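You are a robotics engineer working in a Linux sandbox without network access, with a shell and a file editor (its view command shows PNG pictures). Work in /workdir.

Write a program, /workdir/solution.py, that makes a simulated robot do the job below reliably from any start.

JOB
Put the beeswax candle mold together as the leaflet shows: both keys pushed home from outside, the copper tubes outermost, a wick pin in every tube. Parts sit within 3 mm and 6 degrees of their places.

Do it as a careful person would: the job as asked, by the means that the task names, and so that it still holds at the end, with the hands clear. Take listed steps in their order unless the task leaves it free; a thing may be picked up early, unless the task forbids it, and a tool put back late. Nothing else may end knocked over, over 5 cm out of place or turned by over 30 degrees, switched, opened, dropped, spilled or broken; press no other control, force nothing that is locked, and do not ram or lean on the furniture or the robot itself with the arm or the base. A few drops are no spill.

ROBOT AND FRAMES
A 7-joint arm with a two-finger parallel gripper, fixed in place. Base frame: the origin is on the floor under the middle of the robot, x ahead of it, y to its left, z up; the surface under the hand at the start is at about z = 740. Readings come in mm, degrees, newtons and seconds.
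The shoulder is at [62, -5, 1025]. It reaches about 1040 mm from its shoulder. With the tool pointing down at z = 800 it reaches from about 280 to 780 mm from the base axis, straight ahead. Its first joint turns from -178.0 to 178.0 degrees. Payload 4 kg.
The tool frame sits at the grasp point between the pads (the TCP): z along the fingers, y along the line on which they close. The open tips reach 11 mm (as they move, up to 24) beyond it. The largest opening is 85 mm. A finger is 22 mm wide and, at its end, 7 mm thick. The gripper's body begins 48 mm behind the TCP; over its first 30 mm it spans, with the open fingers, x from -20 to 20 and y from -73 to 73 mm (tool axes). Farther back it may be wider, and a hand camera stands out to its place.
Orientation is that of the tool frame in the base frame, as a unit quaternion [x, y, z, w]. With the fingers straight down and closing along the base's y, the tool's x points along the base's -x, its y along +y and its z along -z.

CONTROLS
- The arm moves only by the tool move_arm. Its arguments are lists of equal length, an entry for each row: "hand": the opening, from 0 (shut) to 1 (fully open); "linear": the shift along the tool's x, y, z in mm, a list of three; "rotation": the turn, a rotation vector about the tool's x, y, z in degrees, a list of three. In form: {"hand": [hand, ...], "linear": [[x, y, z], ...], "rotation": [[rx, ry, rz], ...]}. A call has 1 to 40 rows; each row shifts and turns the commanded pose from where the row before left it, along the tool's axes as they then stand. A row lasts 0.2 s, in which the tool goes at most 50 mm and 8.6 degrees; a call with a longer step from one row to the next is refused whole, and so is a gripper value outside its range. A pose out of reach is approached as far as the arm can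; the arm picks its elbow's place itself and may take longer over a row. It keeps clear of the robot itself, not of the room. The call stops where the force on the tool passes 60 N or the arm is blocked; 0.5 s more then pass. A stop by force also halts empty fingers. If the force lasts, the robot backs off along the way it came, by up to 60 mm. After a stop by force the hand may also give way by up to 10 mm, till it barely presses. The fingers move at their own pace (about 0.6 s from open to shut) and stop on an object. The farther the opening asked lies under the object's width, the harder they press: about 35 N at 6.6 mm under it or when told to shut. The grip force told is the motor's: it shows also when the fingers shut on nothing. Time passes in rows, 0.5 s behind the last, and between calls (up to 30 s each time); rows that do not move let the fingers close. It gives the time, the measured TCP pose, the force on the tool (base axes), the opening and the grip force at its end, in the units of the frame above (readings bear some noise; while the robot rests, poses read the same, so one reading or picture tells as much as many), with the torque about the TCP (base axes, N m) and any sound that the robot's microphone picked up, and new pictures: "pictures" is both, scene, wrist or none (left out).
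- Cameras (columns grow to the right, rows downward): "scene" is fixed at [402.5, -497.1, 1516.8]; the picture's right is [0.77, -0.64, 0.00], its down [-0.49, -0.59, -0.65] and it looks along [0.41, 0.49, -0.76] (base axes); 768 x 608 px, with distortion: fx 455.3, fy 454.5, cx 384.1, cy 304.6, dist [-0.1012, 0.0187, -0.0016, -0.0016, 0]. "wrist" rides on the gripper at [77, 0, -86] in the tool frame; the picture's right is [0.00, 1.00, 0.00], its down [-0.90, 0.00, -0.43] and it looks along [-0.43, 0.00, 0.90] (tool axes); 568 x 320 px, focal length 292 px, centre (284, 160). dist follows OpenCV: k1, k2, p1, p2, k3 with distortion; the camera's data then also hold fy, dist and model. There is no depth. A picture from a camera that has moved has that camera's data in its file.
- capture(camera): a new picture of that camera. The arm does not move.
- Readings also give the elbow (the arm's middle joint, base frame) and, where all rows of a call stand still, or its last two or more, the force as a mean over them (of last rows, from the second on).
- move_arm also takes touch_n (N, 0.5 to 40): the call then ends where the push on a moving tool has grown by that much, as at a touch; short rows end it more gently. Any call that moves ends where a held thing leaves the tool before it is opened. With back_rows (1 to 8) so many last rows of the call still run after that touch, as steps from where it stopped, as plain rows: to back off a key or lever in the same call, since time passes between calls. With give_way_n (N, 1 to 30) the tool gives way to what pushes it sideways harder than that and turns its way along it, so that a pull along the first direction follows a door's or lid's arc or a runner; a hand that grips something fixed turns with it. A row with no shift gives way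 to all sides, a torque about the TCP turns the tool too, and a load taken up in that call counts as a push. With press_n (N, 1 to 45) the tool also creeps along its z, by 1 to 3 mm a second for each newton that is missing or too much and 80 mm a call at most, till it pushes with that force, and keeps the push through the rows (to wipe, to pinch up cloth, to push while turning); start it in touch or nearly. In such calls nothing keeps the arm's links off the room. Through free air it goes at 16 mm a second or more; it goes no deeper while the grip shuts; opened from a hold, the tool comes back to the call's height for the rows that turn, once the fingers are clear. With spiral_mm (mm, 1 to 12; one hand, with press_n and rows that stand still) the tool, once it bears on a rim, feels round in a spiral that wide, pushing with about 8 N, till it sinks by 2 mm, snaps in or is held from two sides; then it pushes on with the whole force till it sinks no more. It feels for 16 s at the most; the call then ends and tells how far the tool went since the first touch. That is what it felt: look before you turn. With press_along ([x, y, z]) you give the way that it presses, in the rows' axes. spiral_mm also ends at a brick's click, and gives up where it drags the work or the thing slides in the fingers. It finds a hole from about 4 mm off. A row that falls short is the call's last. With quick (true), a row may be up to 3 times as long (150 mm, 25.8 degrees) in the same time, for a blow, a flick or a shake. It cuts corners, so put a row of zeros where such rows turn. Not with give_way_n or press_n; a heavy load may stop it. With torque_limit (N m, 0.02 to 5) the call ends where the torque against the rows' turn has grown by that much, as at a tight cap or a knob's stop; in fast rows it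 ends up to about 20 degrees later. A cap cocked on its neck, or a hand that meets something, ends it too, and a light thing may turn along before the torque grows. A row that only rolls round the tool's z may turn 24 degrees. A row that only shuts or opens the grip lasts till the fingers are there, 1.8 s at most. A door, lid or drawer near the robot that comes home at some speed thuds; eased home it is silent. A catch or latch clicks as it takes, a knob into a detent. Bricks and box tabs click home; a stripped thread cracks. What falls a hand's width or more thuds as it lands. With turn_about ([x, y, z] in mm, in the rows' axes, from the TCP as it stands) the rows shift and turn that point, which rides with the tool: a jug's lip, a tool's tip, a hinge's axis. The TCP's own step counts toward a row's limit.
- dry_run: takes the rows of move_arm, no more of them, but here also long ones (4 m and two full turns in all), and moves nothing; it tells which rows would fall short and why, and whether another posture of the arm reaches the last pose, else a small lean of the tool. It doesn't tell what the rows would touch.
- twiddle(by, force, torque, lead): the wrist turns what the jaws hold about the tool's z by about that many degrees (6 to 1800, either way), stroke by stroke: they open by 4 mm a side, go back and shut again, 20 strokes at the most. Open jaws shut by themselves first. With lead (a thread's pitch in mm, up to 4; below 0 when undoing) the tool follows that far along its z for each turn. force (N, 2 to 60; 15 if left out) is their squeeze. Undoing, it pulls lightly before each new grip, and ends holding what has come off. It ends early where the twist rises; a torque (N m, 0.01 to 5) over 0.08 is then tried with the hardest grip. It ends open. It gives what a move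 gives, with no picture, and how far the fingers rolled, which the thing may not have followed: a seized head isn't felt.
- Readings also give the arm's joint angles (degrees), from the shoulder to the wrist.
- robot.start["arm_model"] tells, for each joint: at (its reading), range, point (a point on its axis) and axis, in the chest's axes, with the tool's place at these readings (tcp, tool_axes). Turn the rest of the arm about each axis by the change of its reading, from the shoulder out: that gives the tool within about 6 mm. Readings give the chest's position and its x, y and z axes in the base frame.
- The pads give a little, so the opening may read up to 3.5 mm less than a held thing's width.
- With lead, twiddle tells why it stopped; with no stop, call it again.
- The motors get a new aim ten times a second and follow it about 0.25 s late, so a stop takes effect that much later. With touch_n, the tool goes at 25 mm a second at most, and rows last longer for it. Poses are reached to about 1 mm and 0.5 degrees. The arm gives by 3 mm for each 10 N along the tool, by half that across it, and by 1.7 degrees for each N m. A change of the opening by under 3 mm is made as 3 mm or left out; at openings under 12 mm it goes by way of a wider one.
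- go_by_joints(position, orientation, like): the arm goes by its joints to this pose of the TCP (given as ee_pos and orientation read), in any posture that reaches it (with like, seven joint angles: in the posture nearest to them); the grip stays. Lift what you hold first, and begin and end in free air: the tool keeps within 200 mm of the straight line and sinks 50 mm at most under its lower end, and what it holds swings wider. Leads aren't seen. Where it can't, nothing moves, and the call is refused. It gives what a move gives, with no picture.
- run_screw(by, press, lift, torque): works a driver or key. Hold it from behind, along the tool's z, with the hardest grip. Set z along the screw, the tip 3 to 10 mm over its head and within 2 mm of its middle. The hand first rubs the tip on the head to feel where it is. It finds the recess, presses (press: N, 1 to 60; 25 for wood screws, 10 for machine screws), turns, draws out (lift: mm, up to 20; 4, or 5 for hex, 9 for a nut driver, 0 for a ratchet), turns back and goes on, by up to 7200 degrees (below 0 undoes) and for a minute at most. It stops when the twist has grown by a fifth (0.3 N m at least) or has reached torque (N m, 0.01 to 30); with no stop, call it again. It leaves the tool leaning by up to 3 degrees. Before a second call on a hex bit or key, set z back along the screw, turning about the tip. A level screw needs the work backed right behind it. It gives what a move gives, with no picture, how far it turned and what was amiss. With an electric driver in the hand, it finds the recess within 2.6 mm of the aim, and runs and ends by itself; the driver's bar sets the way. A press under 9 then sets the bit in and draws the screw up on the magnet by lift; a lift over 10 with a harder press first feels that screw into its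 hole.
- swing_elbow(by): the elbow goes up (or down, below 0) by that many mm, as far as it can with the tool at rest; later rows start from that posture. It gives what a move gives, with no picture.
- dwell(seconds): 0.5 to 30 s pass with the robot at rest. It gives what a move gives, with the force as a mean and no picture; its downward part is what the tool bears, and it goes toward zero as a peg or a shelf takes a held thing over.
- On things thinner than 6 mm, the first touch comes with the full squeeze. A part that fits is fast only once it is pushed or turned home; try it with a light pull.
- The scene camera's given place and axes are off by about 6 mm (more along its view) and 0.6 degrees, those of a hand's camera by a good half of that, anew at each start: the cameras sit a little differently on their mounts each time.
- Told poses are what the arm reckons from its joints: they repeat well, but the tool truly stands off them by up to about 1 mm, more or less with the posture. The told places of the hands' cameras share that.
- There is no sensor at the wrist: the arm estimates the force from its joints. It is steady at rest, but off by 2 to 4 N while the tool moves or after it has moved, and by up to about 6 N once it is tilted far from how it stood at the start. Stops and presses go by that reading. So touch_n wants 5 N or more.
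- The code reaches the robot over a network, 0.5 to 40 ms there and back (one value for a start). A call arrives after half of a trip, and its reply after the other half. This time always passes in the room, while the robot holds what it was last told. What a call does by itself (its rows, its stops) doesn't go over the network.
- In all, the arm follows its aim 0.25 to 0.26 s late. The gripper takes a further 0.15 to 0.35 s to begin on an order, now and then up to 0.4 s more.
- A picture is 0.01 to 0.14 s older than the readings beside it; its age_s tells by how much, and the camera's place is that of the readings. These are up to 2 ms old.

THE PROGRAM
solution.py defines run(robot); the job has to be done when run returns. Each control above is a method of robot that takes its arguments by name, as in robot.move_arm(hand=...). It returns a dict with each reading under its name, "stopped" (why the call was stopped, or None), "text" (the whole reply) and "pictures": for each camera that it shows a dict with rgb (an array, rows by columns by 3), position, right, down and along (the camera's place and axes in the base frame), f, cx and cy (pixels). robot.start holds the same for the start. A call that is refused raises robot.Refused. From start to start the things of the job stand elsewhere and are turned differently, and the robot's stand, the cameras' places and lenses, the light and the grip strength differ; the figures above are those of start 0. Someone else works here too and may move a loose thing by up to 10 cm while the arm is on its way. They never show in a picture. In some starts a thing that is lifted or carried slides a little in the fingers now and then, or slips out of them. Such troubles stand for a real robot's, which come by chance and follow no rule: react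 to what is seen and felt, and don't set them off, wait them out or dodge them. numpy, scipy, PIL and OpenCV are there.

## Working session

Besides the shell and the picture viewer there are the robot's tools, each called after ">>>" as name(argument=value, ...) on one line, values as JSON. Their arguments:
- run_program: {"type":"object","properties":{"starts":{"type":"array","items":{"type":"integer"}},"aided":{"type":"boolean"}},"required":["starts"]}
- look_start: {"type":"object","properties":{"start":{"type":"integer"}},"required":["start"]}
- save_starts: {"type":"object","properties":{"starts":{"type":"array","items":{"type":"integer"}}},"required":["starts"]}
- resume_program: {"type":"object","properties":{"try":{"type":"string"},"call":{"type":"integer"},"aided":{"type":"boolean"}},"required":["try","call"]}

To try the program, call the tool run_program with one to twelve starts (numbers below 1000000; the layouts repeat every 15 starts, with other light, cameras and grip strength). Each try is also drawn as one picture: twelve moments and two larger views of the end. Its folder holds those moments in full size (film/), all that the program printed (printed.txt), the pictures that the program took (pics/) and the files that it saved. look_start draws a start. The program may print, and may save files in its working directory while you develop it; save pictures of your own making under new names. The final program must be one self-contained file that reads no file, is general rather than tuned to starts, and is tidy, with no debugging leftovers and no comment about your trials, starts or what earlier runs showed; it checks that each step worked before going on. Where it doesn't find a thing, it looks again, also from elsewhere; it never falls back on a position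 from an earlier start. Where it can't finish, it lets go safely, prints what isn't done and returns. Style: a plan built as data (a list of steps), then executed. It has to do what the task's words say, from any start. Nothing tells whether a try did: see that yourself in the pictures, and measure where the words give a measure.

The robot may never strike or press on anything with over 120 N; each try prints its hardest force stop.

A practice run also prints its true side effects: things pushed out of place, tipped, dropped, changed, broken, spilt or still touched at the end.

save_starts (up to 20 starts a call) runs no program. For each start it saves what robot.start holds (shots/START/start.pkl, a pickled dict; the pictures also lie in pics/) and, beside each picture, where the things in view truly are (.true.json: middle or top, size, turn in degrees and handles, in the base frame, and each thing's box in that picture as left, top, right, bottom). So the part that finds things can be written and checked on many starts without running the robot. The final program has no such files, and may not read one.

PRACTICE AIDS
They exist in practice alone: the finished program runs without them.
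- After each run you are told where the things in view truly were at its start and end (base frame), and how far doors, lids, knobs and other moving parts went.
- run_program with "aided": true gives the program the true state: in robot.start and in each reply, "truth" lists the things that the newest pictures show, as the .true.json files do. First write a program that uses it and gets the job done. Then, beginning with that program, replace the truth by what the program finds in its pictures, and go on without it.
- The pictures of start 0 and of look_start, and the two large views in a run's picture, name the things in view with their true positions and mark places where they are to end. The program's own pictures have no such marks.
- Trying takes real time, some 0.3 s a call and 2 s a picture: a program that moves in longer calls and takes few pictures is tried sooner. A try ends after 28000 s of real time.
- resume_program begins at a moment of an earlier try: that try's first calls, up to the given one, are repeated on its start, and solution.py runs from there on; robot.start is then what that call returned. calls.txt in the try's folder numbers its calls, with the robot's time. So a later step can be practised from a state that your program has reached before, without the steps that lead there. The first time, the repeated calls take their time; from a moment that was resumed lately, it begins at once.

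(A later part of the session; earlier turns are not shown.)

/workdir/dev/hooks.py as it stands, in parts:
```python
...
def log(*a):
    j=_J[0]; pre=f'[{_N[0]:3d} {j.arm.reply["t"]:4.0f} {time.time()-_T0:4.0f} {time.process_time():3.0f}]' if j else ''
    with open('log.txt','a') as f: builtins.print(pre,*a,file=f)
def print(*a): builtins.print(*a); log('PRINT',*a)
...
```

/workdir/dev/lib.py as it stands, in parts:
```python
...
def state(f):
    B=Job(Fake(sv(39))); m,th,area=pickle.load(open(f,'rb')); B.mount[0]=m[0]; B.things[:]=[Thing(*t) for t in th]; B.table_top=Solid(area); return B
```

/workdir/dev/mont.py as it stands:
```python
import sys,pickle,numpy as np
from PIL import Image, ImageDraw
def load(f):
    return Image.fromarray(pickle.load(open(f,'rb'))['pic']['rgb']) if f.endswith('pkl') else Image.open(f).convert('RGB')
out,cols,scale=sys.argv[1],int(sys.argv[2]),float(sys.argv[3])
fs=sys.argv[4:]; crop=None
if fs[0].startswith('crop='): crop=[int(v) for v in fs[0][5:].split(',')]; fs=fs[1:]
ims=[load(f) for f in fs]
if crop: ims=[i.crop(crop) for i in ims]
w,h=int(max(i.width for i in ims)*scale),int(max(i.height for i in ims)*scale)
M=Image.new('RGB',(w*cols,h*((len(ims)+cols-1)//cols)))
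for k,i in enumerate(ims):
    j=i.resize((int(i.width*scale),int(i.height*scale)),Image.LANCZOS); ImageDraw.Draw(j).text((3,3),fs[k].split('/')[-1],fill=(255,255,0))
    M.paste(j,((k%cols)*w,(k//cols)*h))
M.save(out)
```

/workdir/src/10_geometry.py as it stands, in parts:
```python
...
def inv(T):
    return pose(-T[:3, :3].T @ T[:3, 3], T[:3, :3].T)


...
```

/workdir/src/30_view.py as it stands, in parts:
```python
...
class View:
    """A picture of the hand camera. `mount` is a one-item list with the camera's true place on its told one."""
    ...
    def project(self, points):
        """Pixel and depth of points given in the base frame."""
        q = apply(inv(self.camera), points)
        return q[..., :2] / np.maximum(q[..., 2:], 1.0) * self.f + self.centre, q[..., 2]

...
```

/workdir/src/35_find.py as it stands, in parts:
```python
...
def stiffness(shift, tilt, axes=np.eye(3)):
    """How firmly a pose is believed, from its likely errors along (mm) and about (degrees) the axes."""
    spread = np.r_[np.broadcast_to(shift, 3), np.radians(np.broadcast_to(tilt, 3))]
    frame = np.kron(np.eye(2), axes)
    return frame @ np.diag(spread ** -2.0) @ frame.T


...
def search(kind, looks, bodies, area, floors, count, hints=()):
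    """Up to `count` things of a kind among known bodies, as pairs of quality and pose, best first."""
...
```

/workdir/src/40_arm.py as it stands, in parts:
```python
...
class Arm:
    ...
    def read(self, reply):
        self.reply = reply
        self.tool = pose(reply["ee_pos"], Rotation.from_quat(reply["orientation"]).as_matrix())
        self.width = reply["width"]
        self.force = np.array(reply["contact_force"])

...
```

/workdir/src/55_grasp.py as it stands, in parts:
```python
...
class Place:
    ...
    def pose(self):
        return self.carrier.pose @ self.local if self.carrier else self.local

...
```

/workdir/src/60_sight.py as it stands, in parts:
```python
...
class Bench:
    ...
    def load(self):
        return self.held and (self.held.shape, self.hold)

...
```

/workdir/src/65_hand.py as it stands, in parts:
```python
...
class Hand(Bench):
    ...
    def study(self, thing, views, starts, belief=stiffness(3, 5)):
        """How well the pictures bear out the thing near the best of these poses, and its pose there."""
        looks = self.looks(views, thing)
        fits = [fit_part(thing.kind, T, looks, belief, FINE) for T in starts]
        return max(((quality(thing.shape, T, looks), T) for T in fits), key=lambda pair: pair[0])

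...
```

>>> run_program(starts=[52,54,58,51])

```text
start 52: the program ran to its end; ended at 1045 s after 345 calls; force stops 0; side effects: none; picture: runs/017_start52/film.png
truly, at the start (base frame, mm): mold base middle [539.0, 212.0, 752.0], turned -116.0 degrees; sealing strip middle [534.0, 527.0, 758.0], turned 0.0 degrees; mold end middle [489.0, 464.0, 816.0], turned -90.0 degrees; locking key middle [537.0, 411.0, 754.0], turned 120.0 degrees; mold end middle [589.0, 463.0, 816.0], turned -90.0 degrees; locking key middle [381.0, 424.0, 756.0], turned -156.0 degrees; mold top middle [469.0, 671.0, 756.0], turned 12.0 degrees; copper tube middle [385.0, -100.0, 802.0], turned -89.0 degrees; wick pin middle [529.0, -29.0, 803.0], turned -89.0 degrees; pewter tube middle [331.0, -30.0, 751.0], turned -12.0 degrees; wick pin middle [531.0, -99.0, 803.0], turned -89.0 degrees; pewter tube middle [694.0, -171.0, 751.0], turned -158.0 degrees; wick pin middle [533.0, -169.0, 803.0], turned -89.0 degrees; pewter tube middle [646.0, -142.0, 751.0], turned 172.0 degrees; wick pin middle [594.0, -27.0, 803.0], turned -89.0 degrees; pewter tube middle [451.0, -169.0, 802.0], turned -89.0 degrees
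truly, at the end (base frame, mm): mold base middle [539.0, 212.0, 752.0], turned -116.0 degrees; sealing strip middle [538.0, 211.0, 764.0], turned 64.0 degrees; mold end middle [487.0, 106.0, 814.0], turned -116.0 degrees; locking key middle [484.0, 101.0, 863.0], turned -116.0 degrees; mold end middle [591.0, 318.0, 814.0], turned -116.0 degrees; locking key middle [594.0, 322.0, 863.0], turned 64.0 degrees; mold top middle [539.0, 212.0, 846.0], turned 64.0 degrees; copper tube middle [504.0, 140.0, 813.0], turned -35.0 degrees; wick pin middle [505.0, 140.0, 834.0], turned -26.0 degrees; pewter tube middle [532.0, 197.0, 813.0], turned 29.0 degrees; wick pin middle [519.0, 169.0, 834.0], turned -26.0 degrees; pewter tube middle [560.0, 254.0, 813.0], turned 23.0 degrees; wick pin middle [532.0, 196.0, 834.0], turned -27.0 degrees; pewter tube middle [545.0, 226.0, 813.0], turned 26.0 degrees; wick pin middle [546.0, 226.0, 834.0], turned -26.0 degrees; pewter tube middle [518.0, 169.0, 813.0], turned -30.0 degrees
tube 4: the arm stopped on its way: fell short
tube 5: the arm stopped on its way: fell short
tube 5: the arm stopped on its way: fell short
tube 5: the arm stopped on its way: fell short
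tube 5: the arm stopped on its way: fell short
The mold is assembled.

start 54: the program ran to its end; ended at 1230 s after 392 calls; force stops 0; side effects: none; picture: runs/017_start54/film.png
truly, at the start (base frame, mm): mold base middle [603.0, 75.0, 752.0], turned -175.0 degrees; sealing strip middle [625.0, 327.0, 758.0], turned 0.0 degrees; mold end middle [580.0, 263.0, 816.0], turned -90.0 degrees; locking key middle [489.0, 273.0, 758.0], turned 23.0 degrees; mold end middle [680.0, 263.0, 816.0], turned -90.0 degrees; locking key middle [556.0, 190.0, 750.0], turned -32.0 degrees; mold top middle [585.0, 402.0, 764.0], turned 0.0 degrees; copper tube middle [497.0, -295.0, 802.0], turned -89.0 degrees; wick pin middle [643.0, -224.0, 803.0], turned -89.0 degrees; pewter tube middle [479.0, -160.0, 751.0], turned 135.0 degrees; wick pin middle [643.0, -294.0, 803.0], turned -89.0 degrees; pewter tube middle [790.0, -349.0, 751.0], turned -142.0 degrees; wick pin middle [644.0, -364.0, 803.0], turned -89.0 degrees; pewter tube middle [562.0, -294.0, 802.0], turned -89.0 degrees; wick pin middle [707.0, -223.0, 803.0], turned -89.0 degrees; pewter tube middle [613.0, -344.0, 799.0], turned -155.0 degrees
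truly, at the end (base frame, mm): mold base middle [605.0, 75.0, 752.0], turned -175.0 degrees; sealing strip middle [605.0, 75.0, 764.0], turned 5.0 degrees; mold end middle [487.0, 65.0, 814.0], turned 5.0 degrees; locking key middle [482.0, 64.0, 863.0], turned -175.0 degrees; mold end middle [722.0, 84.0, 814.0], turned 5.0 degrees; locking key middle [728.0, 85.0, 863.0], turned 5.0 degrees; mold top middle [605.0, 75.0, 846.0], turned 5.0 degrees; copper tube middle [526.0, 68.0, 813.0], turned -46.0 degrees; wick pin middle [525.0, 67.0, 834.0], turned -84.0 degrees; pewter tube middle [620.0, 76.0, 813.0], turned 61.0 degrees; wick pin middle [558.0, 70.0, 834.0], turned -86.0 degrees; pewter tube middle [654.0, 79.0, 813.0], turned 60.0 degrees; wick pin middle [589.0, 74.0, 834.0], turned -86.0 degrees; pewter tube middle [558.0, 71.0, 813.0], turned -46.0 degrees; wick pin middle [621.0, 76.0, 834.0], turned -85.0 degrees; pewter tube middle [589.0, 74.0, 813.0], turned 51.0 degrees
key 1: the mold had shifted
key 2: the mold had shifted
key 2: the mold had shifted
key 2: the mold had shifted
key 2: the mold had shifted
The mold is assembled.

start 58: the program ran to its end; ended at 1217 s after 410 calls; force stops 0; side effects: none; picture: runs/017_start58/film.png
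truly, at the start (base frame, mm): mold base middle [605.0, 167.0, 752.0], turned -2.0 degrees; sealing strip middle [620.0, 465.0, 758.0], turned 3.0 degrees; mold end middle [578.0, 398.0, 816.0], turned -87.0 degrees; locking key middle [476.0, 384.0, 758.0], turned -100.0 degrees; mold end middle [678.0, 403.0, 816.0], turned -87.0 degrees; locking key middle [519.0, 406.0, 758.0], turned 105.0 degrees; mold top middle [618.0, 618.0, 753.0], turned -132.0 degrees; copper tube middle [480.0, -145.0, 802.0], turned -90.0 degrees; wick pin middle [626.0, -77.0, 803.0], turned -90.0 degrees; pewter tube middle [433.0, -185.0, 751.0], turned -7.0 degrees; wick pin middle [626.0, -147.0, 803.0], turned -90.0 degrees; pewter tube middle [480.0, -215.0, 802.0], turned -90.0 degrees; wick pin middle [626.0, -217.0, 803.0], turned -90.0 degrees; pewter tube middle [545.0, -145.0, 802.0], turned -90.0 degrees; wick pin middle [691.0, -77.0, 803.0], turned -90.0 degrees; pewter tube middle [525.0, -402.0, 750.0], turned -46.0 degrees
truly, at the end (base frame, mm): mold base middle [605.0, 167.0, 752.0], turned -2.0 degrees; sealing strip middle [605.0, 167.0, 764.0], turned -2.0 degrees; mold end middle [723.0, 164.0, 814.0], turned -2.0 degrees; locking key middle [480.0, 172.0, 863.0], turned 178.0 degrees; mold end middle [487.0, 171.0, 814.0], turned -2.0 degrees; locking key middle [728.0, 164.0, 863.0], turned -2.0 degrees; mold top middle [605.0, 167.0, 846.0], turned 178.0 degrees; copper tube middle [685.0, 164.0, 813.0], turned -60.0 degrees; wick pin middle [686.0, 164.0, 834.0], turned -92.0 degrees; pewter tube middle [590.0, 168.0, 813.0], turned 93.0 degrees; wick pin middle [654.0, 166.0, 834.0], turned -93.0 degrees; pewter tube middle [654.0, 165.0, 813.0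], turned -38.0 degrees; wick pin middle [621.0, 167.0, 834.0], turned -91.0 degrees; pewter tube middle [621.0, 167.0, 813.0], turned -39.0 degrees; wick pin middle [590.0, 168.0, 834.0], turned -92.0 degrees; pewter tube middle [557.0, 168.0, 813.0], turned 119.0 degrees
key 1: the mold had shifted
key 1: the mold had shifted
key 1: the mold had shifted
key 1: the mold had shifted
key 1: the mold had shifted
key 1: the mold had shifted
key 1: the mold had shifted
The mold is assembled.

start 51: the program ran to its end; ended at 990 s after 346 calls; force stops 0; side effects: none; picture: runs/017_start51/film.png
truly, at the start (base frame, mm): mold base middle [544.0, 81.0, 752.0], turned 1.0 degrees; sealing strip middle [578.0, 367.0, 758.0], turned -5.0 degrees; mold end middle [528.0, 307.0, 816.0], turned -95.0 degrees; locking key middle [469.0, 252.0, 750.0], turned -176.0 degrees; mold end middle [628.0, 299.0, 816.0], turned -95.0 degrees; locking key middle [397.0, 342.0, 758.0], turned -16.0 degrees; mold top middle [545.0, 445.0, 764.0], turned -5.0 degrees; copper tube middle [446.0, -240.0, 802.0], turned -87.0 degrees; wick pin middle [588.0, -163.0, 803.0], turned -87.0 degrees; pewter tube middle [582.0, -386.0, 751.0], turned -122.0 degrees; wick pin middle [592.0, -233.0, 803.0], turned -87.0 degrees; pewter tube middle [450.0, -310.0, 802.0], turned -87.0 degrees; wick pin middle [596.0, -303.0, 803.0], turned -87.0 degrees; pewter tube middle [545.0, -216.0, 802.0], turned -92.0 degrees; wick pin middle [653.0, -160.0, 803.0], turned -87.0 degrees; pewter tube middle [515.0, -306.0, 802.0], turned -87.0 degrees
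truly, at the end (base frame, mm): mold base middle [545.0, 81.0, 752.0], turned 1.0 degrees; sealing strip middle [544.0, 81.0, 764.0], turned 2.0 degrees; mold end middle [426.0, 79.0, 814.0], turned 1.0 degrees; locking key middle [669.0, 84.0, 863.0], turned 1.0 degrees; mold end middle [663.0, 84.0, 814.0], turned 1.0 degrees; locking key middle [421.0, 79.0, 863.0], turned -179.0 degrees; mold top middle [544.0, 82.0, 846.0], turned 1.0 degrees; copper tube middle [465.0, 80.0, 813.0], turned -48.0 degrees; wick pin middle [465.0, 80.0, 834.0], turned -88.0 degrees; pewter tube middle [592.0, 83.0, 813.0], turned -176.0 degrees; wick pin middle [498.0, 80.0, 834.0], turned -92.0 degrees; pewter tube middle [497.0, 80.0, 813.0], turned -29.0 degrees; wick pin middle [529.0, 82.0, 834.0], turned -88.0 degrees; pewter tube middle [529.0, 81.0, 813.0], turned -61.0 degrees; wick pin middle [561.0, 81.0, 834.0], turned -89.0 degrees; pewter tube middle [561.0, 81.0, 813.0], turned -65.0 degrees
key 2: the key did not go home
wick pin 6: the pin slipped out of the fingers
The mold is assembled.
```

```bash
cd /workdir; head -14 v/top.txt | cut -c1-120; for s in 52 54 58 51; do tail -1 runs/017_start$s/log.txt; done; grep -B4 -A2 'fell short' runs/017_start52/log.txt | grep -v study | cut -c1-260 | head -40
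```

```text
top - 00:49:17 up 10:16,  0 users,  load average: 1.27, 1.16, 0.78
Tasks: 95 total, 5 running, 90 sleep, 0 d-sleep, 0 stopped, 0 zombie
%Cpu(s):100.0 us,  0.0 sy,  0.0 ni,  0.0 id,  0.0 wa,  0.0 hi,  0.0 si,  0.0 st 
MiB Mem :   3984.7 total,   2613.5 free,   1263.5 used,    332.4 buff/cache     
MiB Swap:      0.0 total,      0.0 free,      0.0 used.   2721.2 avail Mem 

  PID USER      PR  NI    VIRT    RES    SHR S  %CPU  %MEM     TIME+ COMMAND
 5866 agent     20   0  669204 287680  51060 R  71.8   7.1   0:16.05 python3.13
 5881 agent     20   0  633160 252044  51808 R  71.8   6.2   0:11.33 python3.13
 5880 agent     20   0  635440 254568  51808 R  47.9   6.2   0:11.77 python3.13
    1 root      10 -10   70544  17312  10136 S   0.0   0.4   1:13.81 process_a+
    2 root      20   0       0      0      0 S   0.0   0.0   0:00.00 kthreadd
    3 root      20   0       0      0      0 S   0.0   0.0   0:00.00 pool_work+
    4 root       0 -20       0      0      0 I   0.0   0.0   0:00.00 kworker/R+
[345 1045 1645 141] PRINT The mold is assembled.
[392 1230 2032 196] PRINT The mold is assembled.
[410 1217 1987 134] PRINT The mold is assembled.
[346  990 1638 131] PRINT The mold is assembled.
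[161  496  778  66] SEATED pewter 0.77 [-0.2 -0.5  2.1] 0.1 0.5
[161  496  778  66] ===== tube 4
[162  502  788  69]    reply None | out of reach, approached as far as the arm can: row 10 (row 10: joint 1 at its end (1 is at the shoulder); short by 4.0 mm and 0.0 degrees) F [-0.3  0.   1.3] w 48.3
[162  502  788  69] PRINT tube 4: the arm stopped on its way: fell short
[164  504  790  69]    reply None | out of reach, approached as far as the arm can: row 1 (row 1: joint 1 at its end (1 is at the shoulder); short by 6.0 mm and 0.0 degrees) F [-0.3  0.   1.4] w 58.4
[165  505  791  69]    reply None | out of reach, approached as far as the arm can: row 1 F [ 0.  -0.3  1.7] w 58.4
--
[182  561  879  74] SEATED pewter 0.54 [-0.6 -0.7  1.6] 0.1 -0.5
[182  561  879  74] ===== tube 5
[183  568  891  78]    reply None | out of reach, approached as far as the arm can: row 8 (row 8: joint 1, 6 at its end (1 is at the shoulder); short by 6.0 mm and 0.0 degrees) F [ 0.6 -0.2  0.4] w 48.0
[183  568  891  78] PRINT tube 5: the arm stopped on its way: fell short
[185  570  893  78]    reply None | out of reach, approached as far as the arm can: row 3 (row 3: joint 1, 6 at its end (1 is at the shoulder); short by 12.0 mm and 0.0 degrees) F [1.1 0.3 0.4] w 57.9
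[186  571  894  78]    reply None | out of reach, approached as far as the arm can: row 1 F [0.7 0.4 0.2] w 57.9
[187  572  895  78]    reply None | out of reach, approached as far as the arm can: row 2 (row 2: joint 1, 6 at its end (1 is at the shoulder); short by 26.0 mm and 2.0 degrees) F [0.8 0.3 0.6] w 57.9
[187  572  895  78] PRINT tube 5: the arm stopped on its way: fell short
[189  574  898  79]    reply None | out of reach, approached as far as the arm can: row 3 (row 3: joint 1, 6 at its end (1 is at the shoulder); short by 12.0 mm and 0.0 degrees) F [-0.3 -1.1  0.4] w 68.0
[190  575  899  79]    reply None | out of reach, approached as far as the arm can: row 1 F [-0.4 -1.4  0.2] w 68.0
[191  576  901  79]    reply None | out of reach, approached as far as the arm can: row 2 (row 2: joint 1, 6, 7 at its end (1 is at the shoulder); short by 26.0 mm and 1.0 degrees) F [-0.1  0.   1. ] w 68.0
[191  576  901  79] PRINT tube 5: the arm stopped on its way: fell short
[193  579  904  79]    reply None | out of reach, approached as far as the arm can: row 3 (row 3: joint 1, 6, 7 at its end (1 is at the shoulder); short by 12.0 mm and 0.0 degrees) F [0.9 0.3 1. ] w 78.1
[194  580  905  79]    reply None | out of reach, approached as far as the arm can: row 1 F [0.8 0.2 0.5] w 78.1
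[195  581  907  79]    reply None | out of reach, approached as far as the arm can: row 2 (row 2: joint 1, 6, 7 at its end (1 is at the shoulder); short by 30.0 mm and 1.0 degrees) F [-0.5  1.2  0.9] w 78.1
[195  581  907  79] PRINT tube 5: the arm stopped on its way: fell short
[197  583  910  79]    reply None | out of reach, approached as far as the arm can: row 3 (row 3: joint 1, 6, 7 at its end (1 is at the shoulder); short by 12.0 mm and 0.0 degrees) F [0.1 0.9 1.6] w 85.1
[198  584  911  79]    reply None | out of reach, approached as far as the arm can: row 1 (row 1: joint 1, 6, 7 at its end (1 is at the shoulder); short by 27.0 mm and 0.0 degrees) F [-0.2  0.2  0.6] w 85.1
```

```bash
cd /workdir; sed -n '/===== key 1/,/===== key 2/p' runs/017_start58/log.txt | grep -v study | cut -c1-130 | head -24; sed -n '/===== key 2/,/===== tube 1/p' runs/017_start51/log.txt | cut -c1-150 | head -50
```

```text
[ 92  284  485  51] ===== key 1
[ 94  291  495  52] locate key [475.8 385.1 758.2] up [ -0.  -0. 100.] moved 1.4 q 0.81
[ 94  291  495  52] pick key cost 1.7 at (16.5, 0, 0) w18 tilt 15 open 38 room 22 to base [728.2 163.6 862.7]
[100  303  511  52]   hold [48, 49, 36, 49, 47] [0.1 0.1 0.1] [ 0.   1.3 -0. ] w 17.9
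[100  303  511  52] put cost 0.5 tilt 14 open 38 early 4.0 room 44 on base
[101  309  523  52]   hold [57, 56, 56, 56, 56] [-0.  -0.1  0. ] [-0.   0.2  0.1] w 17.9
[101  309  523  52]   mold 0.2 [ 0.4 -0.1  0. ] [0. 0. 0.]
[103  316  538  53]   mold 0.84 [-0.2  0.8  0. ] [0.  0.  0.1]
[103  316  538  53] PRINT key 1: the mold had shifted
[104  317  541  53] put cost 0.5 tilt 14 open 38 early 4.0 room 44 on base
[106  325  556  53]   hold [51, 56, 56, 24, 59] [-0.5 -0.3  1.5] [-0.  -2.5  0.1] w 17.9
[106  325  556  53]   mold 0.22 [ 0.3 -0.3  0. ] [0.  0.  0.1]
[108  332  570  53]   mold 0.85 [ 0.2 -0.1  0. ] [0. 0. 0.]
[108  332  570  53] PRINT key 1: the mold had shifted
[109  334  574  53] SET ASIDE
[109  334  574  53] put cost 0.8 tilt 16 open 38 early 0 room 24 on None
[110  339  586  54]   hold [28, 28, 28, 28, 14] [ 0.2 -0.   0.1] [-0.   0.1  0. ] w 17.9
[111  340  589  54]   insert short -1.2 F [-1.3  0.8  0.6] [-0.2  0.4  1.1] [-0.  -0.1 -0.2]
[115  347  599  54] locate key [ 500.7 -319.4  749.3] up [  1.   0. 100.] moved 1.4 q 0.8
[115  347  599  54] pick key cost 1.7 at (16.5, 0, 0) w18 tilt 15 open 38 room 24 to base [728.2 163.3 862.7]
[120  356  612  54]   hold [27, 27, 27, 23, 26] [ 0.2 -0.1  0. ] [-0.  -0.1  0.1] w 17.9
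[120  356  612  54] put cost 0.6 tilt 15 open 38 early 4.0 room 41 on base
[121  363  624  54]   hold [61, 63, 63, 36, 34] [-0.6 -0.3  0.1] [-0.  -1.1  0.1] w 17.9
[121  363  624  54]   mold 0.22 [ 0.2 -0.2  0. ] [0.  0.  0.1]
[ 99  318  543  70] ===== key 2
[101  324  552  70]   study key 0.63 [-0.7  1.   0.2] [ 0.4  0.2 -0.1]
[101  324  553  72]   study key 0.63 [-0.7  1.   0.2] [ 0.7  0.2 -0.3]
[101  324  553  72] locate key [468.3 252.2 749.8] up [  0.   2. 100.] moved 1.5 q 0.63
[101  324  553  72] pick key cost 2.4 at (16.5, 0, 0) w18 tilt 15 open 38 room 45 to base [668.4  84.4 862.7]
[103  331  561  72]   study key 0.62 [-0.2 -0.7  0. ] [ 0.   0.  -0.1]
[106  337  568  72]   hold [39, 38, 34, 38, 22] [-0.3  0.1 -0.1] [0.  0.4 0.1] w 18.0
[106  337  568  72] put cost 1.8 tilt 15 open 38 early 4.0 room 1 on base
[107  345  585  73]   hold [32, 33, 35, 34, 33] [-0.5 -0.1 -0.6] [-0.   2.9 -0. ] w 18.0
[107  345  585  73]   mold 0.55 [ 0.5 -0.1  0. ] [0. 0. 0.]
[109  349  598  73]   hold [34, 34, 34, 30, 31] [-0.1  0.   0.3] [-0.  -0.1 -0. ] w 18.0
[109  349  598  73]   mold 0.46 [0.2 0.1 0. ] [0.  0.  0.1]
[110  351  605  73]   insert short -0.3 F [2.3 1.5 2.5] [ 0.   0.5 -1. ] [ 0.  -0.2  0. ]
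[116  362  621  73] PRINT key 2: the key did not go home
[120  370  632  73]   study key 0.16 [-1.5 -0.5  1.2] [0.1 2.1 0.7]
[120  370  632  74]   study key 0.68 [ 8.8 -0.1  0.3] [-0.  -0.8  0.3]
[120  370  632  74] locate key [678.   84.7 863. ] up [ -1.   0. 100.] moved 9.0 q 0.68
[126  384  653  74]   squeezed
[128  388  658  74]   mold 0.78 [-1.5 -0.2  0. ] [ 0.   0.  -0.1]
[128  388  658  74]   study key 0.72 [ 0.8 -0.6  0.4] [ 0.2 -0.6 -0.2]
[128  388  658  74] SEATED key 0.72 [ 2.2 -0.2  0.4] 0.6 -0.1
[128  388  658  74] ===== tube 1
```

View /workdir/runs/017_start52/film.png

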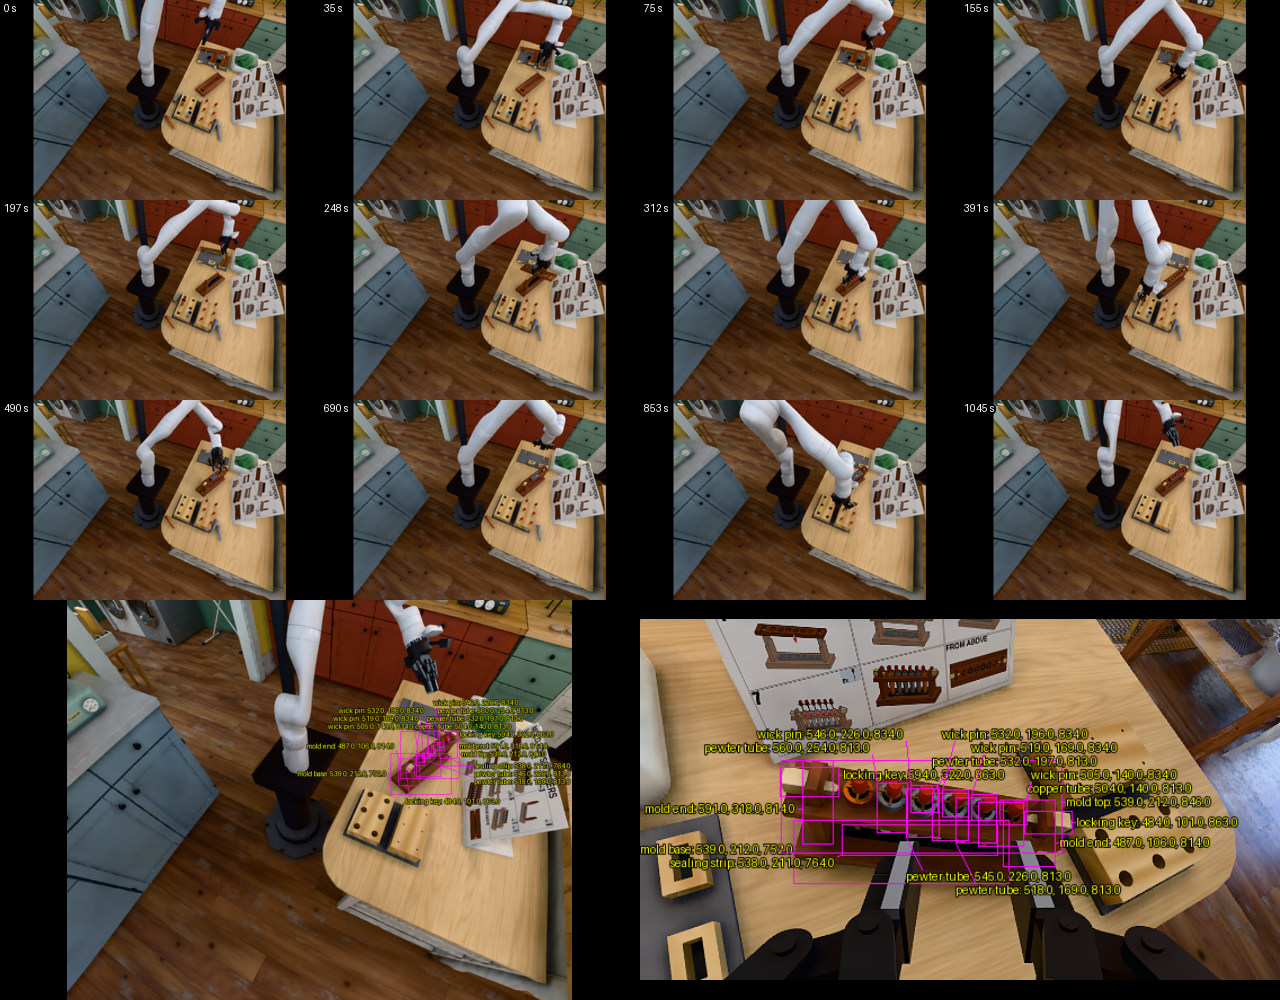

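```bash
cd /workdir; cat > dev/pics.py <<'E'
# python dev/pics.py RUN x y z r  -> lists pictures whose camera is within r of a point
import sys,glob,json,numpy as np
p=np.array(list(map(float,sys.argv[2:5])))
for f in sorted(glob.glob(f'/workdir/runs/{sys.argv[1]}/pics/*_wrist.json')):
    j=json.load(open(f))
    if np.linalg.norm(np.array(j['position'])-p)<float(sys.argv[5]): print(f[-14:-11],end=' ')
E
python dev/pics.py 017_start51 665 84 990 120; echo; sed -n '107,128p' runs/017_start51/calls.txt | tr '\n' ';'
```

```text
014 046 049 051 079 082 084 085 096 100 136 138 142 144 148 149 150 153 157 158 159 186 198 202 212 216 256 259 261 300 312 315 316 326 329 330 340 343 344 367 370 371 392 
107 345.0 s move_arm;108 347.5 s swing_elbow;109 349.1 s move_arm;110 351.0 s move_arm;111 352.5 s move_arm;112 353.8 s move_arm;113 355.0 s move_arm;114 359.3 s move_arm;115 361.2 s move_arm;116 362.4 s move_arm;117 364.4 s move_arm;118 365.7 s move_arm;119 367.3 s move_arm;120 369.7 s move_arm;121 371.8 s move_arm;122 374.1 s move_arm;123 376.1 s move_arm;124 381.6 s move_arm;125 382.8 s move_arm;126 384.1 s move_arm;127 385.7 s move_arm;128 388.1 s move_arm;
```

```bash
cd /workdir/runs/017_start51/pics; python ../../../dev/mont.py /workdir/v/a.png 3 1.6 crop=130,60,440,300 138_wrist.png 142_wrist.png 144_wrist.png 148_wrist.png 150_wrist.png 153_wrist.png
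```

```text
(no output)
```

View /workdir/v/a.png

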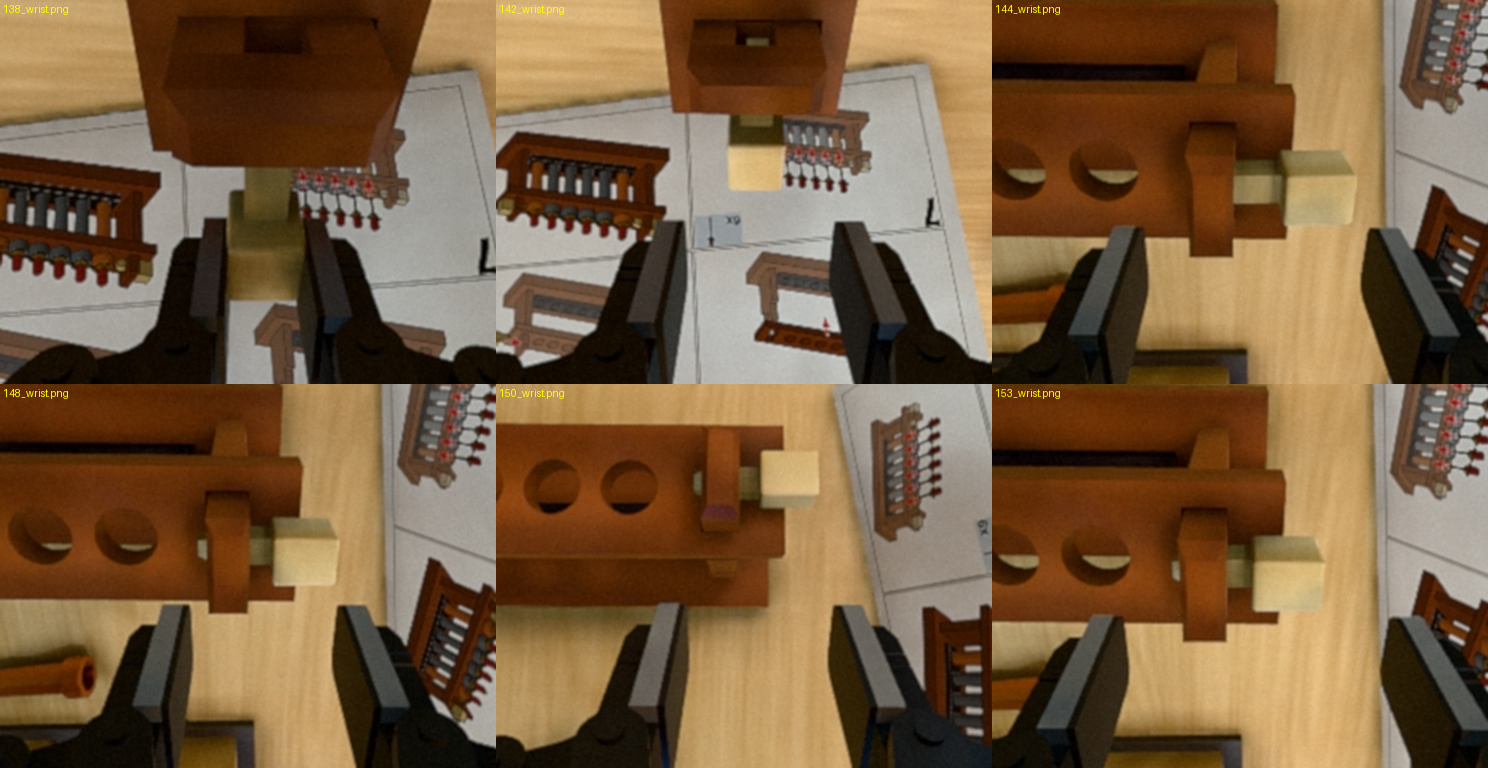

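```bash
cd /workdir; cat > dev/stats.py <<'E'
import sys,re,glob,numpy as np,collections
S=collections.defaultdict(list); L=collections.defaultdict(list); I=collections.defaultdict(list); P=collections.Counter()
num=lambda s:[float(x) for x in s.split()]
for f in [g for a in sys.argv[1:] for g in sorted(glob.glob(f'/workdir/runs/{a}*/log.txt'))]:
    name=f.split('/')[-2]; kind=None
    for l in open(f):
        b=l[l.index(']')+1:]
        m=re.search(r'(NOT )?SEATED (\w+) (\S+) \[(.*)\] (\S+) (\S+)',b)
        if m:
            if m[1]: print(name,l.strip())
            else: S[m[2]].append([float(m[3]),np.linalg.norm(num(m[4])),*num(m[4]),float(m[5]),abs(float(m[6]))])
        m=re.search(r'locate (\w+) .* q (\S+)',b)
        if m: L[m[1]].append(float(m[2]))
        m=re.search(r'pick (\w+)',b)
        if m: kind=m[1]
        m=re.search(r'insert short (\S+)',b)
        if m:
            I[kind].append(float(m[1]))
            if float(m[1])>3: print(name,kind,l.strip()[:110])
        if 'ROD' in b or 'SHOVE' in b or 'SET ASIDE' in b: print(name,l.strip()[:110])
        m=re.search(r'hold \[.*?\] \[(.*?)\] \[(.*?)\]',b)
        if m and (np.abs(num(m[1])).max()>3 or np.abs(num(m[2])).max()>4): print(name,kind,l.strip()[:110])
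np.set_printoptions(precision=2,suppress=True,linewidth=170)
for k,v in S.items():
    v=np.array(v); print(k,len(v),'q min',v[:,0].min(),'err max',v[:,1].max().round(1),'z',v[:,4].mean().round(1),v[:,4].min(),v[:,4].max(),'tilt',v[:,5].max(),'yaw',v[:,6].max(),'| locate q min',min(L[k]),'| short',np.percentile(I[k],[0,50,90]))
E
python dev/stats.py 017; grep -A22 'pin slipped' runs/017_start51/log.txt | grep -v '  mold' | cut -c1-130 | head -12
```

```text
017_start51 key [ 86  285  481  69]   hold [42, 48, 48, 46, 47] [ 0.7 -0.1 -0.3] [-0.   4.2  0.1] w 18.0
017_start51 [233  702 1173 111] NOT SEATED pin 0.5 [1.1 0.6 2.7] 0.0 -0.3
017_start51 [329  944 1563 126] NOT SEATED key 0.79 [-3.9 -0.   0.2] 1.0 -0.2
017_start51 [331  949 1569 127] NOT SEATED key 0.76 [-3.5 -0.4  0.5] 1.2 0.6
017_start52 pin [296  914 1430 132]   insert short 3.3 F [-1.1  0.1  6.7] [ 0.3  1.  -3.3] [ 0.  -0.1 -0.3]
017_start54 [ 36  148  256  54] NOT SEATED strip 0.58 [1.3 0.6 4.2] 3.1 -0.1
017_start54 key [ 99  316  542  64]   insert short 14.1 F [ 1.7 -1.9 -0.1] [-14.1  -0.2  -1.3] [0.3 0.  0.1]
017_start54 key [101  319  551  65]   insert short 12.4 F [ 1.3 -0.7  3.7] [-12.3  -0.2  -1.1] [ 0.2 -0.1  0. ]
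017_start54 [134  407  707  69] SET ASIDE
017_start54 [154  460  798  72] SET ASIDE
017_start54 copper [295  968 1613 180]   insert short 67.0 F [0.9 0.4 0.9] [ 43.9  -0.5 -50.7] [-0.1 -0.2 -0.1]
017_start54 [389 1222 2023 196] NOT SEATED pin 0.6 [1.6 1.3 1.6] 0.0 1.3
017_start58 strip [ 44  162  279  46]   insert short 4.0 F [-0.2  0.6 -2.1] [ 2.  -0.  -3.6] [ 0.2  0.2 -0. ]
017_start58 [109  334  574  53] SET ASIDE
017_start58 [128  385  662  55] SET ASIDE
017_start58 [167  531  876  88] SET ASIDE
017_start58 [188  594  986  91] SET ASIDE
strip 4 q min 0.57 err max 1.2 z -0.2 -0.5 0.1 tilt 2.3 yaw 0.3 | locate q min 0.53 | short [-1.2   0.8   2.38]
end 8 q min 0.55 err max 1.0 z 0.3 -0.0 0.7 tilt 1.0 yaw 0.9 | locate q min 0.64 | short [0.3  0.65 1.2 ]
top 4 q min 0.79 err max 1.0 z 0.4 -0.2 0.9 tilt 0.8 yaw 0.1 | locate q min 0.74 | short [0.5  0.7  0.91]
key 18 q min 0.7 err max 2.3 z 0.2 -0.2 0.9 tilt 1.5 yaw 0.8 | locate q min 0.6 | short [-1.5  -0.8   7.35]
copper 18 q min 0.47 err max 1.6 z 0.7 0.1 1.2 tilt 1.9 yaw 1.1 | locate q min 0.7 | short [-1.2   0.45  1.45]
pewter 36 q min 0.5 err max 2.2 z 0.7 0.0 2.1 tilt 1.3 yaw 2.1 | locate q min 0.7 | short [-3.4  -0.2   0.68]
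pin 54 q min 0.52 err max 2.3 z 0.3 -0.4 2.0 tilt 0.0 yaw 1.3 | locate q min 0.45 | short [-1.4   1.    2.36]
[307  884 1472 121] PRINT wick pin 6: the pin slipped out of the fingers
[312  896 1486 122]   study pin 0.04 [ 3.   0.7 -0.7] [0. 0. 0.]
[312  896 1488 124]   study pin 0.46 [ 1.3  0.4 44. ] [-0.  0.  3.]
[314  904 1496 124]   study pin 0.57 [ 0.  -0.4  0.5] [-0.   0.   0.1]
[314  904 1497 125]   study pin 0.57 [-0.  -0.4  0.7] [-0.   0.   0.5]
[314  904 1497 125] locate pin [ 663.4 -302.3  804.7] up [  0.   0. 100.] moved 44.7 q 0.57
[314  904 1497 125] pick pin cost 0.1 at (0, 0, 45) w14.8 tilt 0 open 35 room 32 to base [624.3  82.9 834.5]
[316  910 1503 125]   study pin 0.36 [ 0.3  0.4 -0. ] [ 0.  -0.   0.1]
[319  916 1512 125]   hold [14] [-0.  -0.6 -0. ] [ 0.5 -0.   0. ] w 15.1
[319  916 1512 125] put cost 0.0 tilt 0 open 35 early 0 room 45 on base
[320  920 1520 125]   hold [24] [-0.  -0.3  0. ] [ 0.2 -0.  -0. ] w 15.1
[321  925 1530 125]   insert short 1.7 F [0.5 1.  5.2] [ 0.7 -0.1 -1.7] [ 0.   0.6 -0.3]
```

```bash
cd /workdir; f(){ awk -v a=$2 -v b=$3 '{n=substr($0,2,3)+0} n>=a&&n<=b' runs/$1/log.txt | cut -c1-150; echo; }; f 017_start54 23 50; f 017_start54 93 112; f 017_start54 286 299 ; grep 'SEATED key' runs/017_start51/log.txt;  f 017_start51 303 307
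```

```text
[ 24  116  201  51]   study strip 0.53 [-0.4 -0.6 -0.1] [1.3 0.2 0. ]
[ 24  116  202  53]   study strip 0.53 [-0.4 -0.7 -0.1] [1.3 0.3 0. ]
[ 24  116  202  53] locate strip [624.7 325.6 757.8] up [  0.  -1. 100.] moved 1.3 q 0.53
[ 24  116  203  53] pick strip cost 0.5 at (0, 0, 4) w30 tilt 1 open 50 room 47 to base [603.1  74.2 764. ]
[ 26  123  210  53]   study strip 0.46 [-0.5  1.1  0. ] [-0.2 -0.4  0. ]
[ 29  129  219  53]   hold [18, 19, 7, 19, 8] [-0.6  0.1  1. ] [ 0.  -1.2  0. ] w 28.9
[ 29  129  219  53] put cost 0.2 tilt 1 open 50 early 3 room 32 on base
[ 30  134  231  54]   mold 0.81 [-0.1 -0.3  0. ] [0.  0.  0.1]
[ 31  137  240  54]   hold [22, 22, 22, 15, 15] [-0.5  0.2  1.3] [ 0.  -0.8 -0. ] w 28.9
[ 31  137  240  54]   mold 0.63 [-0.   0.6  0. ] [0. 0. 0.]
[ 32  138  243  54]   insert short -0.2 F [-1.  -2.1  2. ] [-0.3 -0.   0.2] [-0.2  0.4 -0.1]
[ 36  148  256  54]   mold 0.81 [ 0.3 -0.9  0. ] [ 0.   0.  -0.1]
[ 36  148  256  54]   study strip 0.58 [ 1.6 -0.3  4.2] [ 1.1 -2.9 -0.2]
[ 36  148  256  54] NOT SEATED strip 0.58 [1.3 0.6 4.2] 3.1 -0.1
[ 38  152  262  54]   study strip 0.66 [ 0.5 -0.2 -0.1] [-1.5  0.1 -0.1]
[ 38  152  263  55]   study strip 0.66 [ 0.5 -0.2 -0.1] [-1.5  0.1 -0.1]
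[ 38  152  263  55] locate strip [605.   74.  768.1] up [ -5.   1. 100.] moved 1.2 q 0.66
[ 38  152  263  56] pick strip cost 0.4 at (0, 0, 4) w30 tilt 3 open 50 room 30 to base [603.3  73.6 764. ]
[ 40  159  270  56]   study strip 0.66 [-1.2  0.8 -0. ] [-0.1 -0.2  0. ]
[ 43  165  282  56]   hold [18, 13, 13, 13, 3] [0.1 0.1 0. ] [ 0.  -0.4  0.1] w 28.9
[ 43  165  282  56] put cost 0.3 tilt 0 open 50 early 3 room 34 on base
[ 44  168  289  56]   mold 0.81 [0.1 0.4 0. ] [0.  0.  0.2]
[ 45  172  298  56]   hold [25, 23, 23, 23, 17] [-0.2  0.1  0. ] [ 0.  -0.1 -0.1] w 28.9
[ 45  172  298  56]   mold 0.65 [0.  0.5 0. ] [ 0.   0.  -0.1]
[ 46  173  302  56]   insert short 0.8 F [-1.2 -1.4  4. ] [ 0.1 -0.4 -0.8] [0.1 0.1 0.1]
[ 50  183  316  56]   mold 0.81 [ 0.6 -0.9  0. ] [ 0.   0.  -0.2]
[ 50  183  316  56]   study strip 0.58 [ 1.1  0.1 -0.5] [ 2.3 -0.2 -0.1]
[ 50  183  316  56] SEATED strip 0.58 [ 0.4  1.  -0.5] 2.3 0.0
[ 50  183  316  56] ===== end 1

[ 94  301  513  64]   study key 0.67 [0.9 0.3 0. ] [-0.2 -0.   0. ]
[ 97  306  521  64]   hold [48, 47, 48, 47, 52] [-1.  -0.1  0.7] [ 0.  -2.1 -0. ] w 17.9
[ 97  306  521  64] put cost 0.2 tilt 2 open 38 early 0 room 29 on base
[ 98  314  537  64]   hold [38, 36, 38, 30, 36] [-0.1 -0.2  0. ] [ 0.   0.  -0.1] w 17.9
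[ 98  314  537  64]   mold 0.74 [0.3 0.1 0. ] [ 0.  0. -0.]
[ 99  316  542  64]    reply stopped in row 6: the force on the tool changed by as much as was asked; the commanded pose now lies on the row's line, a
[ 99  316  542  64]   insert short 14.1 F [ 1.7 -1.9 -0.1] [-14.1  -0.2  -1.3] [0.3 0.  0.1]
[100  317  546  64]   hold [32, 31, 19, 3, 31] [ 0.1 -0.1 -0. ] [ 0.   0.1 -0.1] w 17.9
[100  317  546  65]   mold 0.31 [-0.5 -0.   0. ] [ 0.  0. -0.]
[101  319  551  65]    reply stopped in row 5: the force on the tool changed by as much as was asked; the commanded pose now lies on the row's line, a
[101  319  551  65]   insert short 12.4 F [ 1.3 -0.7  3.7] [-12.3  -0.2  -1.1] [ 0.2 -0.1  0. ]
[102  320  556  65]   hold [29, 28, 20, 18, 28] [-0.   0.1 -0.1] [0.  0.3 0.1] w 17.9
[102  320  556  65]   mold 0.3 [-0.3 -0.   0. ] [0. 0. 0.]
[104  328  571  65]   mold 0.73 [ 0.6 -0.4  0. ] [ 0.  0. -0.]
[104  328  571  65] PRINT key 1: the mold had shifted
[105  329  575  65] put cost 0.2 tilt 2 open 38 early 0 room 30 on base
[106  334  585  65]   hold [36, 34, 19, 26, 34] [-0.1  0.1 -0.1] [-0.   0.4  0.1] w 17.9
[106  334  585  65]   mold 0.73 [-0.7  0.3  0. ] [ 0.   0.  -0.1]
[107  336  592  65]   insert short 0.4 F [-3.   0.1  7.1] [-0.3 -0.  -2. ] [ 0.2 -0.4  0.1]

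[288  947 1565 179]   study copper 0.71 [ 0.3 -0.5  0. ] [0.2 0.4 0. ]
[291  952 1574 179]   hold [61, 69, 51, 69, 68] [ 0.8 -0.3  0.6] [-0.   1.3 -0. ] w 29.3
[291  952 1575 179] put cost 3.5 tilt 44 open 48 early 9 room 26 on base
[293  964 1600 180]   hold [58, 66, 54, 66, 25] [1.1 0.2 2.4] [-0.   2.7  0. ] w 29.3
[293  964 1600 180]   mold 0.39 [ 0.1 -0.1  0. ] [0. 0. 0.]
[294  966 1604 180]   hold [65, 67, 63, 59, 38] [-0.1 -0.   0.9] [-0.  1. -0.] w 29.3
[294  966 1604 180]   mold 0.55 [-0.2  0.   0. ] [0. 0. 0.]
[295  968 1613 180]    reply stopped in row 8: the force on the tool changed by as much as was asked; the commanded pose now lies on the row's line, a
[295  968 1613 180]   insert short 67.0 F [0.9 0.4 0.9] [ 43.9  -0.5 -50.7] [-0.1 -0.2 -0.1]
[296  970 1618 180]   hold [3, 4, 55, 43, 63] [-1.7  0.4 -1.7] [ 0.  -2.1  0. ] w 28.9
[296  970 1618 181]   mold 0.54 [-0.1 -0.2  0. ] [0. 0. 0.]
[297  972 1621 181]   hold [64, 72, 62, 55, 29] [ 1.3 -0.1  1.4] [-0.   1.8 -0. ] w 28.9
[297  972 1621 181]   mold 0.4 [ 0.2 -0.   0. ] [0. 0. 0.]
[298  974 1625 181]   hold [64, 5, 45, 48, 60] [-0.3 -0.1  0.1] [-0.   0.3 -0. ] w 28.9
[298  974 1625 181]   mold 0.53 [-0.1  0.1  0. ] [0.  0.  0.1]
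[299  978 1634 181]   insert short -1.2 F [ 0.9  0.1 -0.7] [-1.2 -0.3  0.6] [ 0.1 -0.1 -0. ]

[ 99  318  543  70] SEATED key 0.77 [-0.4  0.3  0.3] 0.5 -0.2
[128  388  658  74] SEATED key 0.72 [ 2.2 -0.2  0.4] 0.6 -0.1
[329  944 1563 126] NOT SEATED key 0.79 [-3.9 -0.   0.2] 1.0 -0.2
[331  949 1569 127] NOT SEATED key 0.76 [-3.5 -0.4  0.5] 1.2 0.6
[331  949 1569 127] SEATED key 0.76 [1.7 0.1 0.1] 0.9 -0.1
[341  977 1622 129] SEATED key 0.82 [-0.2  0.1  0.1] 0.4 0.0
[345  988 1635 130] SEATED key 0.79 [1.6 0.8 0.4] 0.9 -0.2
[345  988 1636 131] SEATED key 0.82 [-1.1  0.6  0.3] 1.3 -0.3
[304  879 1464 121]   study pin 0.38 [-0.3  0.1  0. ] [-0. -0.  0.]
[307  884 1472 121]    reply stopped in row 5: the held thing left the tool; the commanded pose is now the measured one |  F [ 0.2 -0.2 -2.7] w 3.6
[307  884 1472 121] PRINT wick pin 6: the pin slipped out of the fingers
```

```bash
cd /workdir; cat >> dev/lib.py <<'E'
import json
CAM=pose((77,0,-86),Rotation.from_matrix(np.column_stack([(0,1,0),(-.903,0,-.43),(-.43,0,.903)])).as_matrix())
def picview(f,mount,width=30):
    j=json.load(open(f[:-3]+'json')); j['rgb']=np.array(Image.open(f).convert('RGB')); v=View(j,np.eye(4),width,mount); v.tool=v.told@inv(CAM); return v
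E
cat > dev/p4.py <<'E'
exec(open('/workdir/dev/lib.py').read())
B=state(glob.glob('runs/017_start51/s*wickpin1.pkl')[0]); key=[t for t in B.things if t.kind=='key' and t.pose[0,3]<500][0]
for f in sorted(glob.glob('runs/017_start51/pics/*_wrist.png'))[120:]:
    v=picview(f,B.mount); u,d=v.project(key.pose[:3,3])
    if d<330 and 20<u[0]<548 and 20<u[1]<200:
        q,T=B.study(key,[v],[key.pose@pose((o,0,0)) for o in (0,4)],stiffness((3,1,0.2),0.3))
        if q>0.55: print(f[-13:-10],round((inv(key.pose)@T)[0,3],1),end=' | ')
E
python dev/p4.py; echo; grep '=====' runs/017_start51/log.txt | awk '{print $1,$2,$(NF-1),$NF}' | tr '\n' ';'; ls runs/017_start51/pics | tail -1
```

```text
274 4.2 | 277 4.1 | 288 4.0 | 373 3.7 | 374 3.5 | 375 3.1 | 376 4.1 | 378 3.2 | 379 2.8 | 380 2.8 | 381 2.9 | 383 3.0 | 387 0.5 | 388 0.3 | 389 0.5 | 390 1.0 | 391 1.2 | 393 1.6 | 
[ 22 sealing strip;[ 37 end 1;[ 51 end 2;[ 64 ===== top;[ 79 key 1;[ 99 key 2;[128 388 tube 1;[141 427 tube 2;[154 465 tube 3;[168 502 tube 4;[181 537 tube 5;[195 585 tube 6;[220 670 pin 1;[246 731 pin 2;[259 764 pin 3;[273 800 pin 4;[286 832 pin 5;[299 865 pin 6;[331 949 key 1;393_wrist.png
```

```bash
cd /workdir; sed -i 's/if d<330 and 20<u\[0\]<548 and 20<u\[1\]<200:/if d<450 and 10<u[0]<558 and 10<u[1]<310:/; s/q>0.55/q>0.35/; s/\[120:\]/[120:280]/; s/round((inv(key.pose)@T)\[0,3\],1)/round((inv(key.pose)@T)[0,3],1),round(q,2)/' dev/p4.py; python dev/p4.py
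```

```text
273 4.2 0.53 | 274 4.2 0.69 | 275 3.8 0.48 | 276 3.6 0.53 | 277 4.1 0.66 | 279 4.3 0.47 | 287 4.3 0.5 | 288 4.0 0.68 | 289 4.0 0.53 | 300 4.5 0.43 | 301 4.3 0.56 | 302 4.4 0.7 | 312 4.1 0.4 | 316 4.9 0.5 | 317 3.4 0.47 | 326 4.3 0.54 | 330 4.5 0.51 | 340 3.8 0.37 | 373 3.7 0.63 | 374 3.5 0.73 | 375 3.1 0.72 | 376 4.1 0.71 | 378 3.2 0.62 | 379 2.8 0.72 | 380 2.8 0.71 | 381 2.9 0.59 | 383 3.0 0.65 | 387 0.5 0.78 | 388 0.3 0.75 | 389 0.5 0.67 | 390 1.0 0.64 | 391 1.2 0.69 | 392 1.7 0.51 | 393 1.6 0.74 | 
```

```bash
cd /workdir; sed -i 's/\[120:280\]/[60:150]/; s/q>0.35/q>0.3/' dev/p4.py; python dev/p4.py; echo; f(){ awk -v a=$2 -v b=$3 '{n=substr($0,2,3)+0} n>=a&&n<=b' runs/$1/log.txt | cut -c1-150; echo; }; f 017_start51 128 141 | grep -v 'study\|hold'
```

```text
118 1.0 0.66 | 120 0.2 0.73 | 124 -0.6 0.75 | 126 -1.0 0.77 | 127 -0.6 0.75 | 172 3.7 0.68 | 173 3.7 0.66 | 174 2.6 0.7 | 186 3.4 0.6 | 187 3.9 0.71 | 188 3.2 0.44 | 198 3.4 0.35 | 202 3.2 0.34 | 203 3.9 0.37 | 205 1.7 0.32 | 212 2.9 0.59 | 232 4.4 0.33 | 273 4.2 0.53 | 274 4.2 0.69 | 275 3.8 0.48 | 276 3.6 0.53 | 277 4.1 0.66 | 279 4.3 0.47 | 287 4.3 0.5 | 
[128  388  658  74]   mold 0.78 [-1.5 -0.2  0. ] [ 0.   0.  -0.1]
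[128  388  658  74] SEATED key 0.72 [ 2.2 -0.2  0.4] 0.6 -0.1
[128  388  658  74] ===== tube 1
[130  394  668  75] locate copper [ 446.2 -240.   802.2] up [ -0.  -1. 100.] moved 1.7 q 0.74
[130  394  668  75] pick copper cost 0.3 at (0, 0, 47) w28.4 tilt 0 open 48 room 35 to base [464.8  79.7 812.5]
[135  407  686  76] put cost 0.2 tilt 0 open 48 early 0 room 32 on base
[136  412  695  76]   mold 0.64 [-0.1 -0.1  0. ] [0.  0.  0.1]
[137  417  703  76]    reply stopped in row 20: the force on the tool changed by as much as was asked; the commanded pose now lies on the row's line, 
[137  417  703  76]   insert short 0.5 F [-0.5  0.2  1.8] [-0.2 -0.  -0.5] [ 0.   0.2 -0. ]
[141  427  716  76]   mold 0.71 [-0.1 -0.6  0. ] [ 0.   0.  -0.1]
[141  427  717  76] SEATED copper 0.48 [ 0.6 -0.5  0.7] 0.4 0.0
[141  427  717  76] ===== tube 2
```

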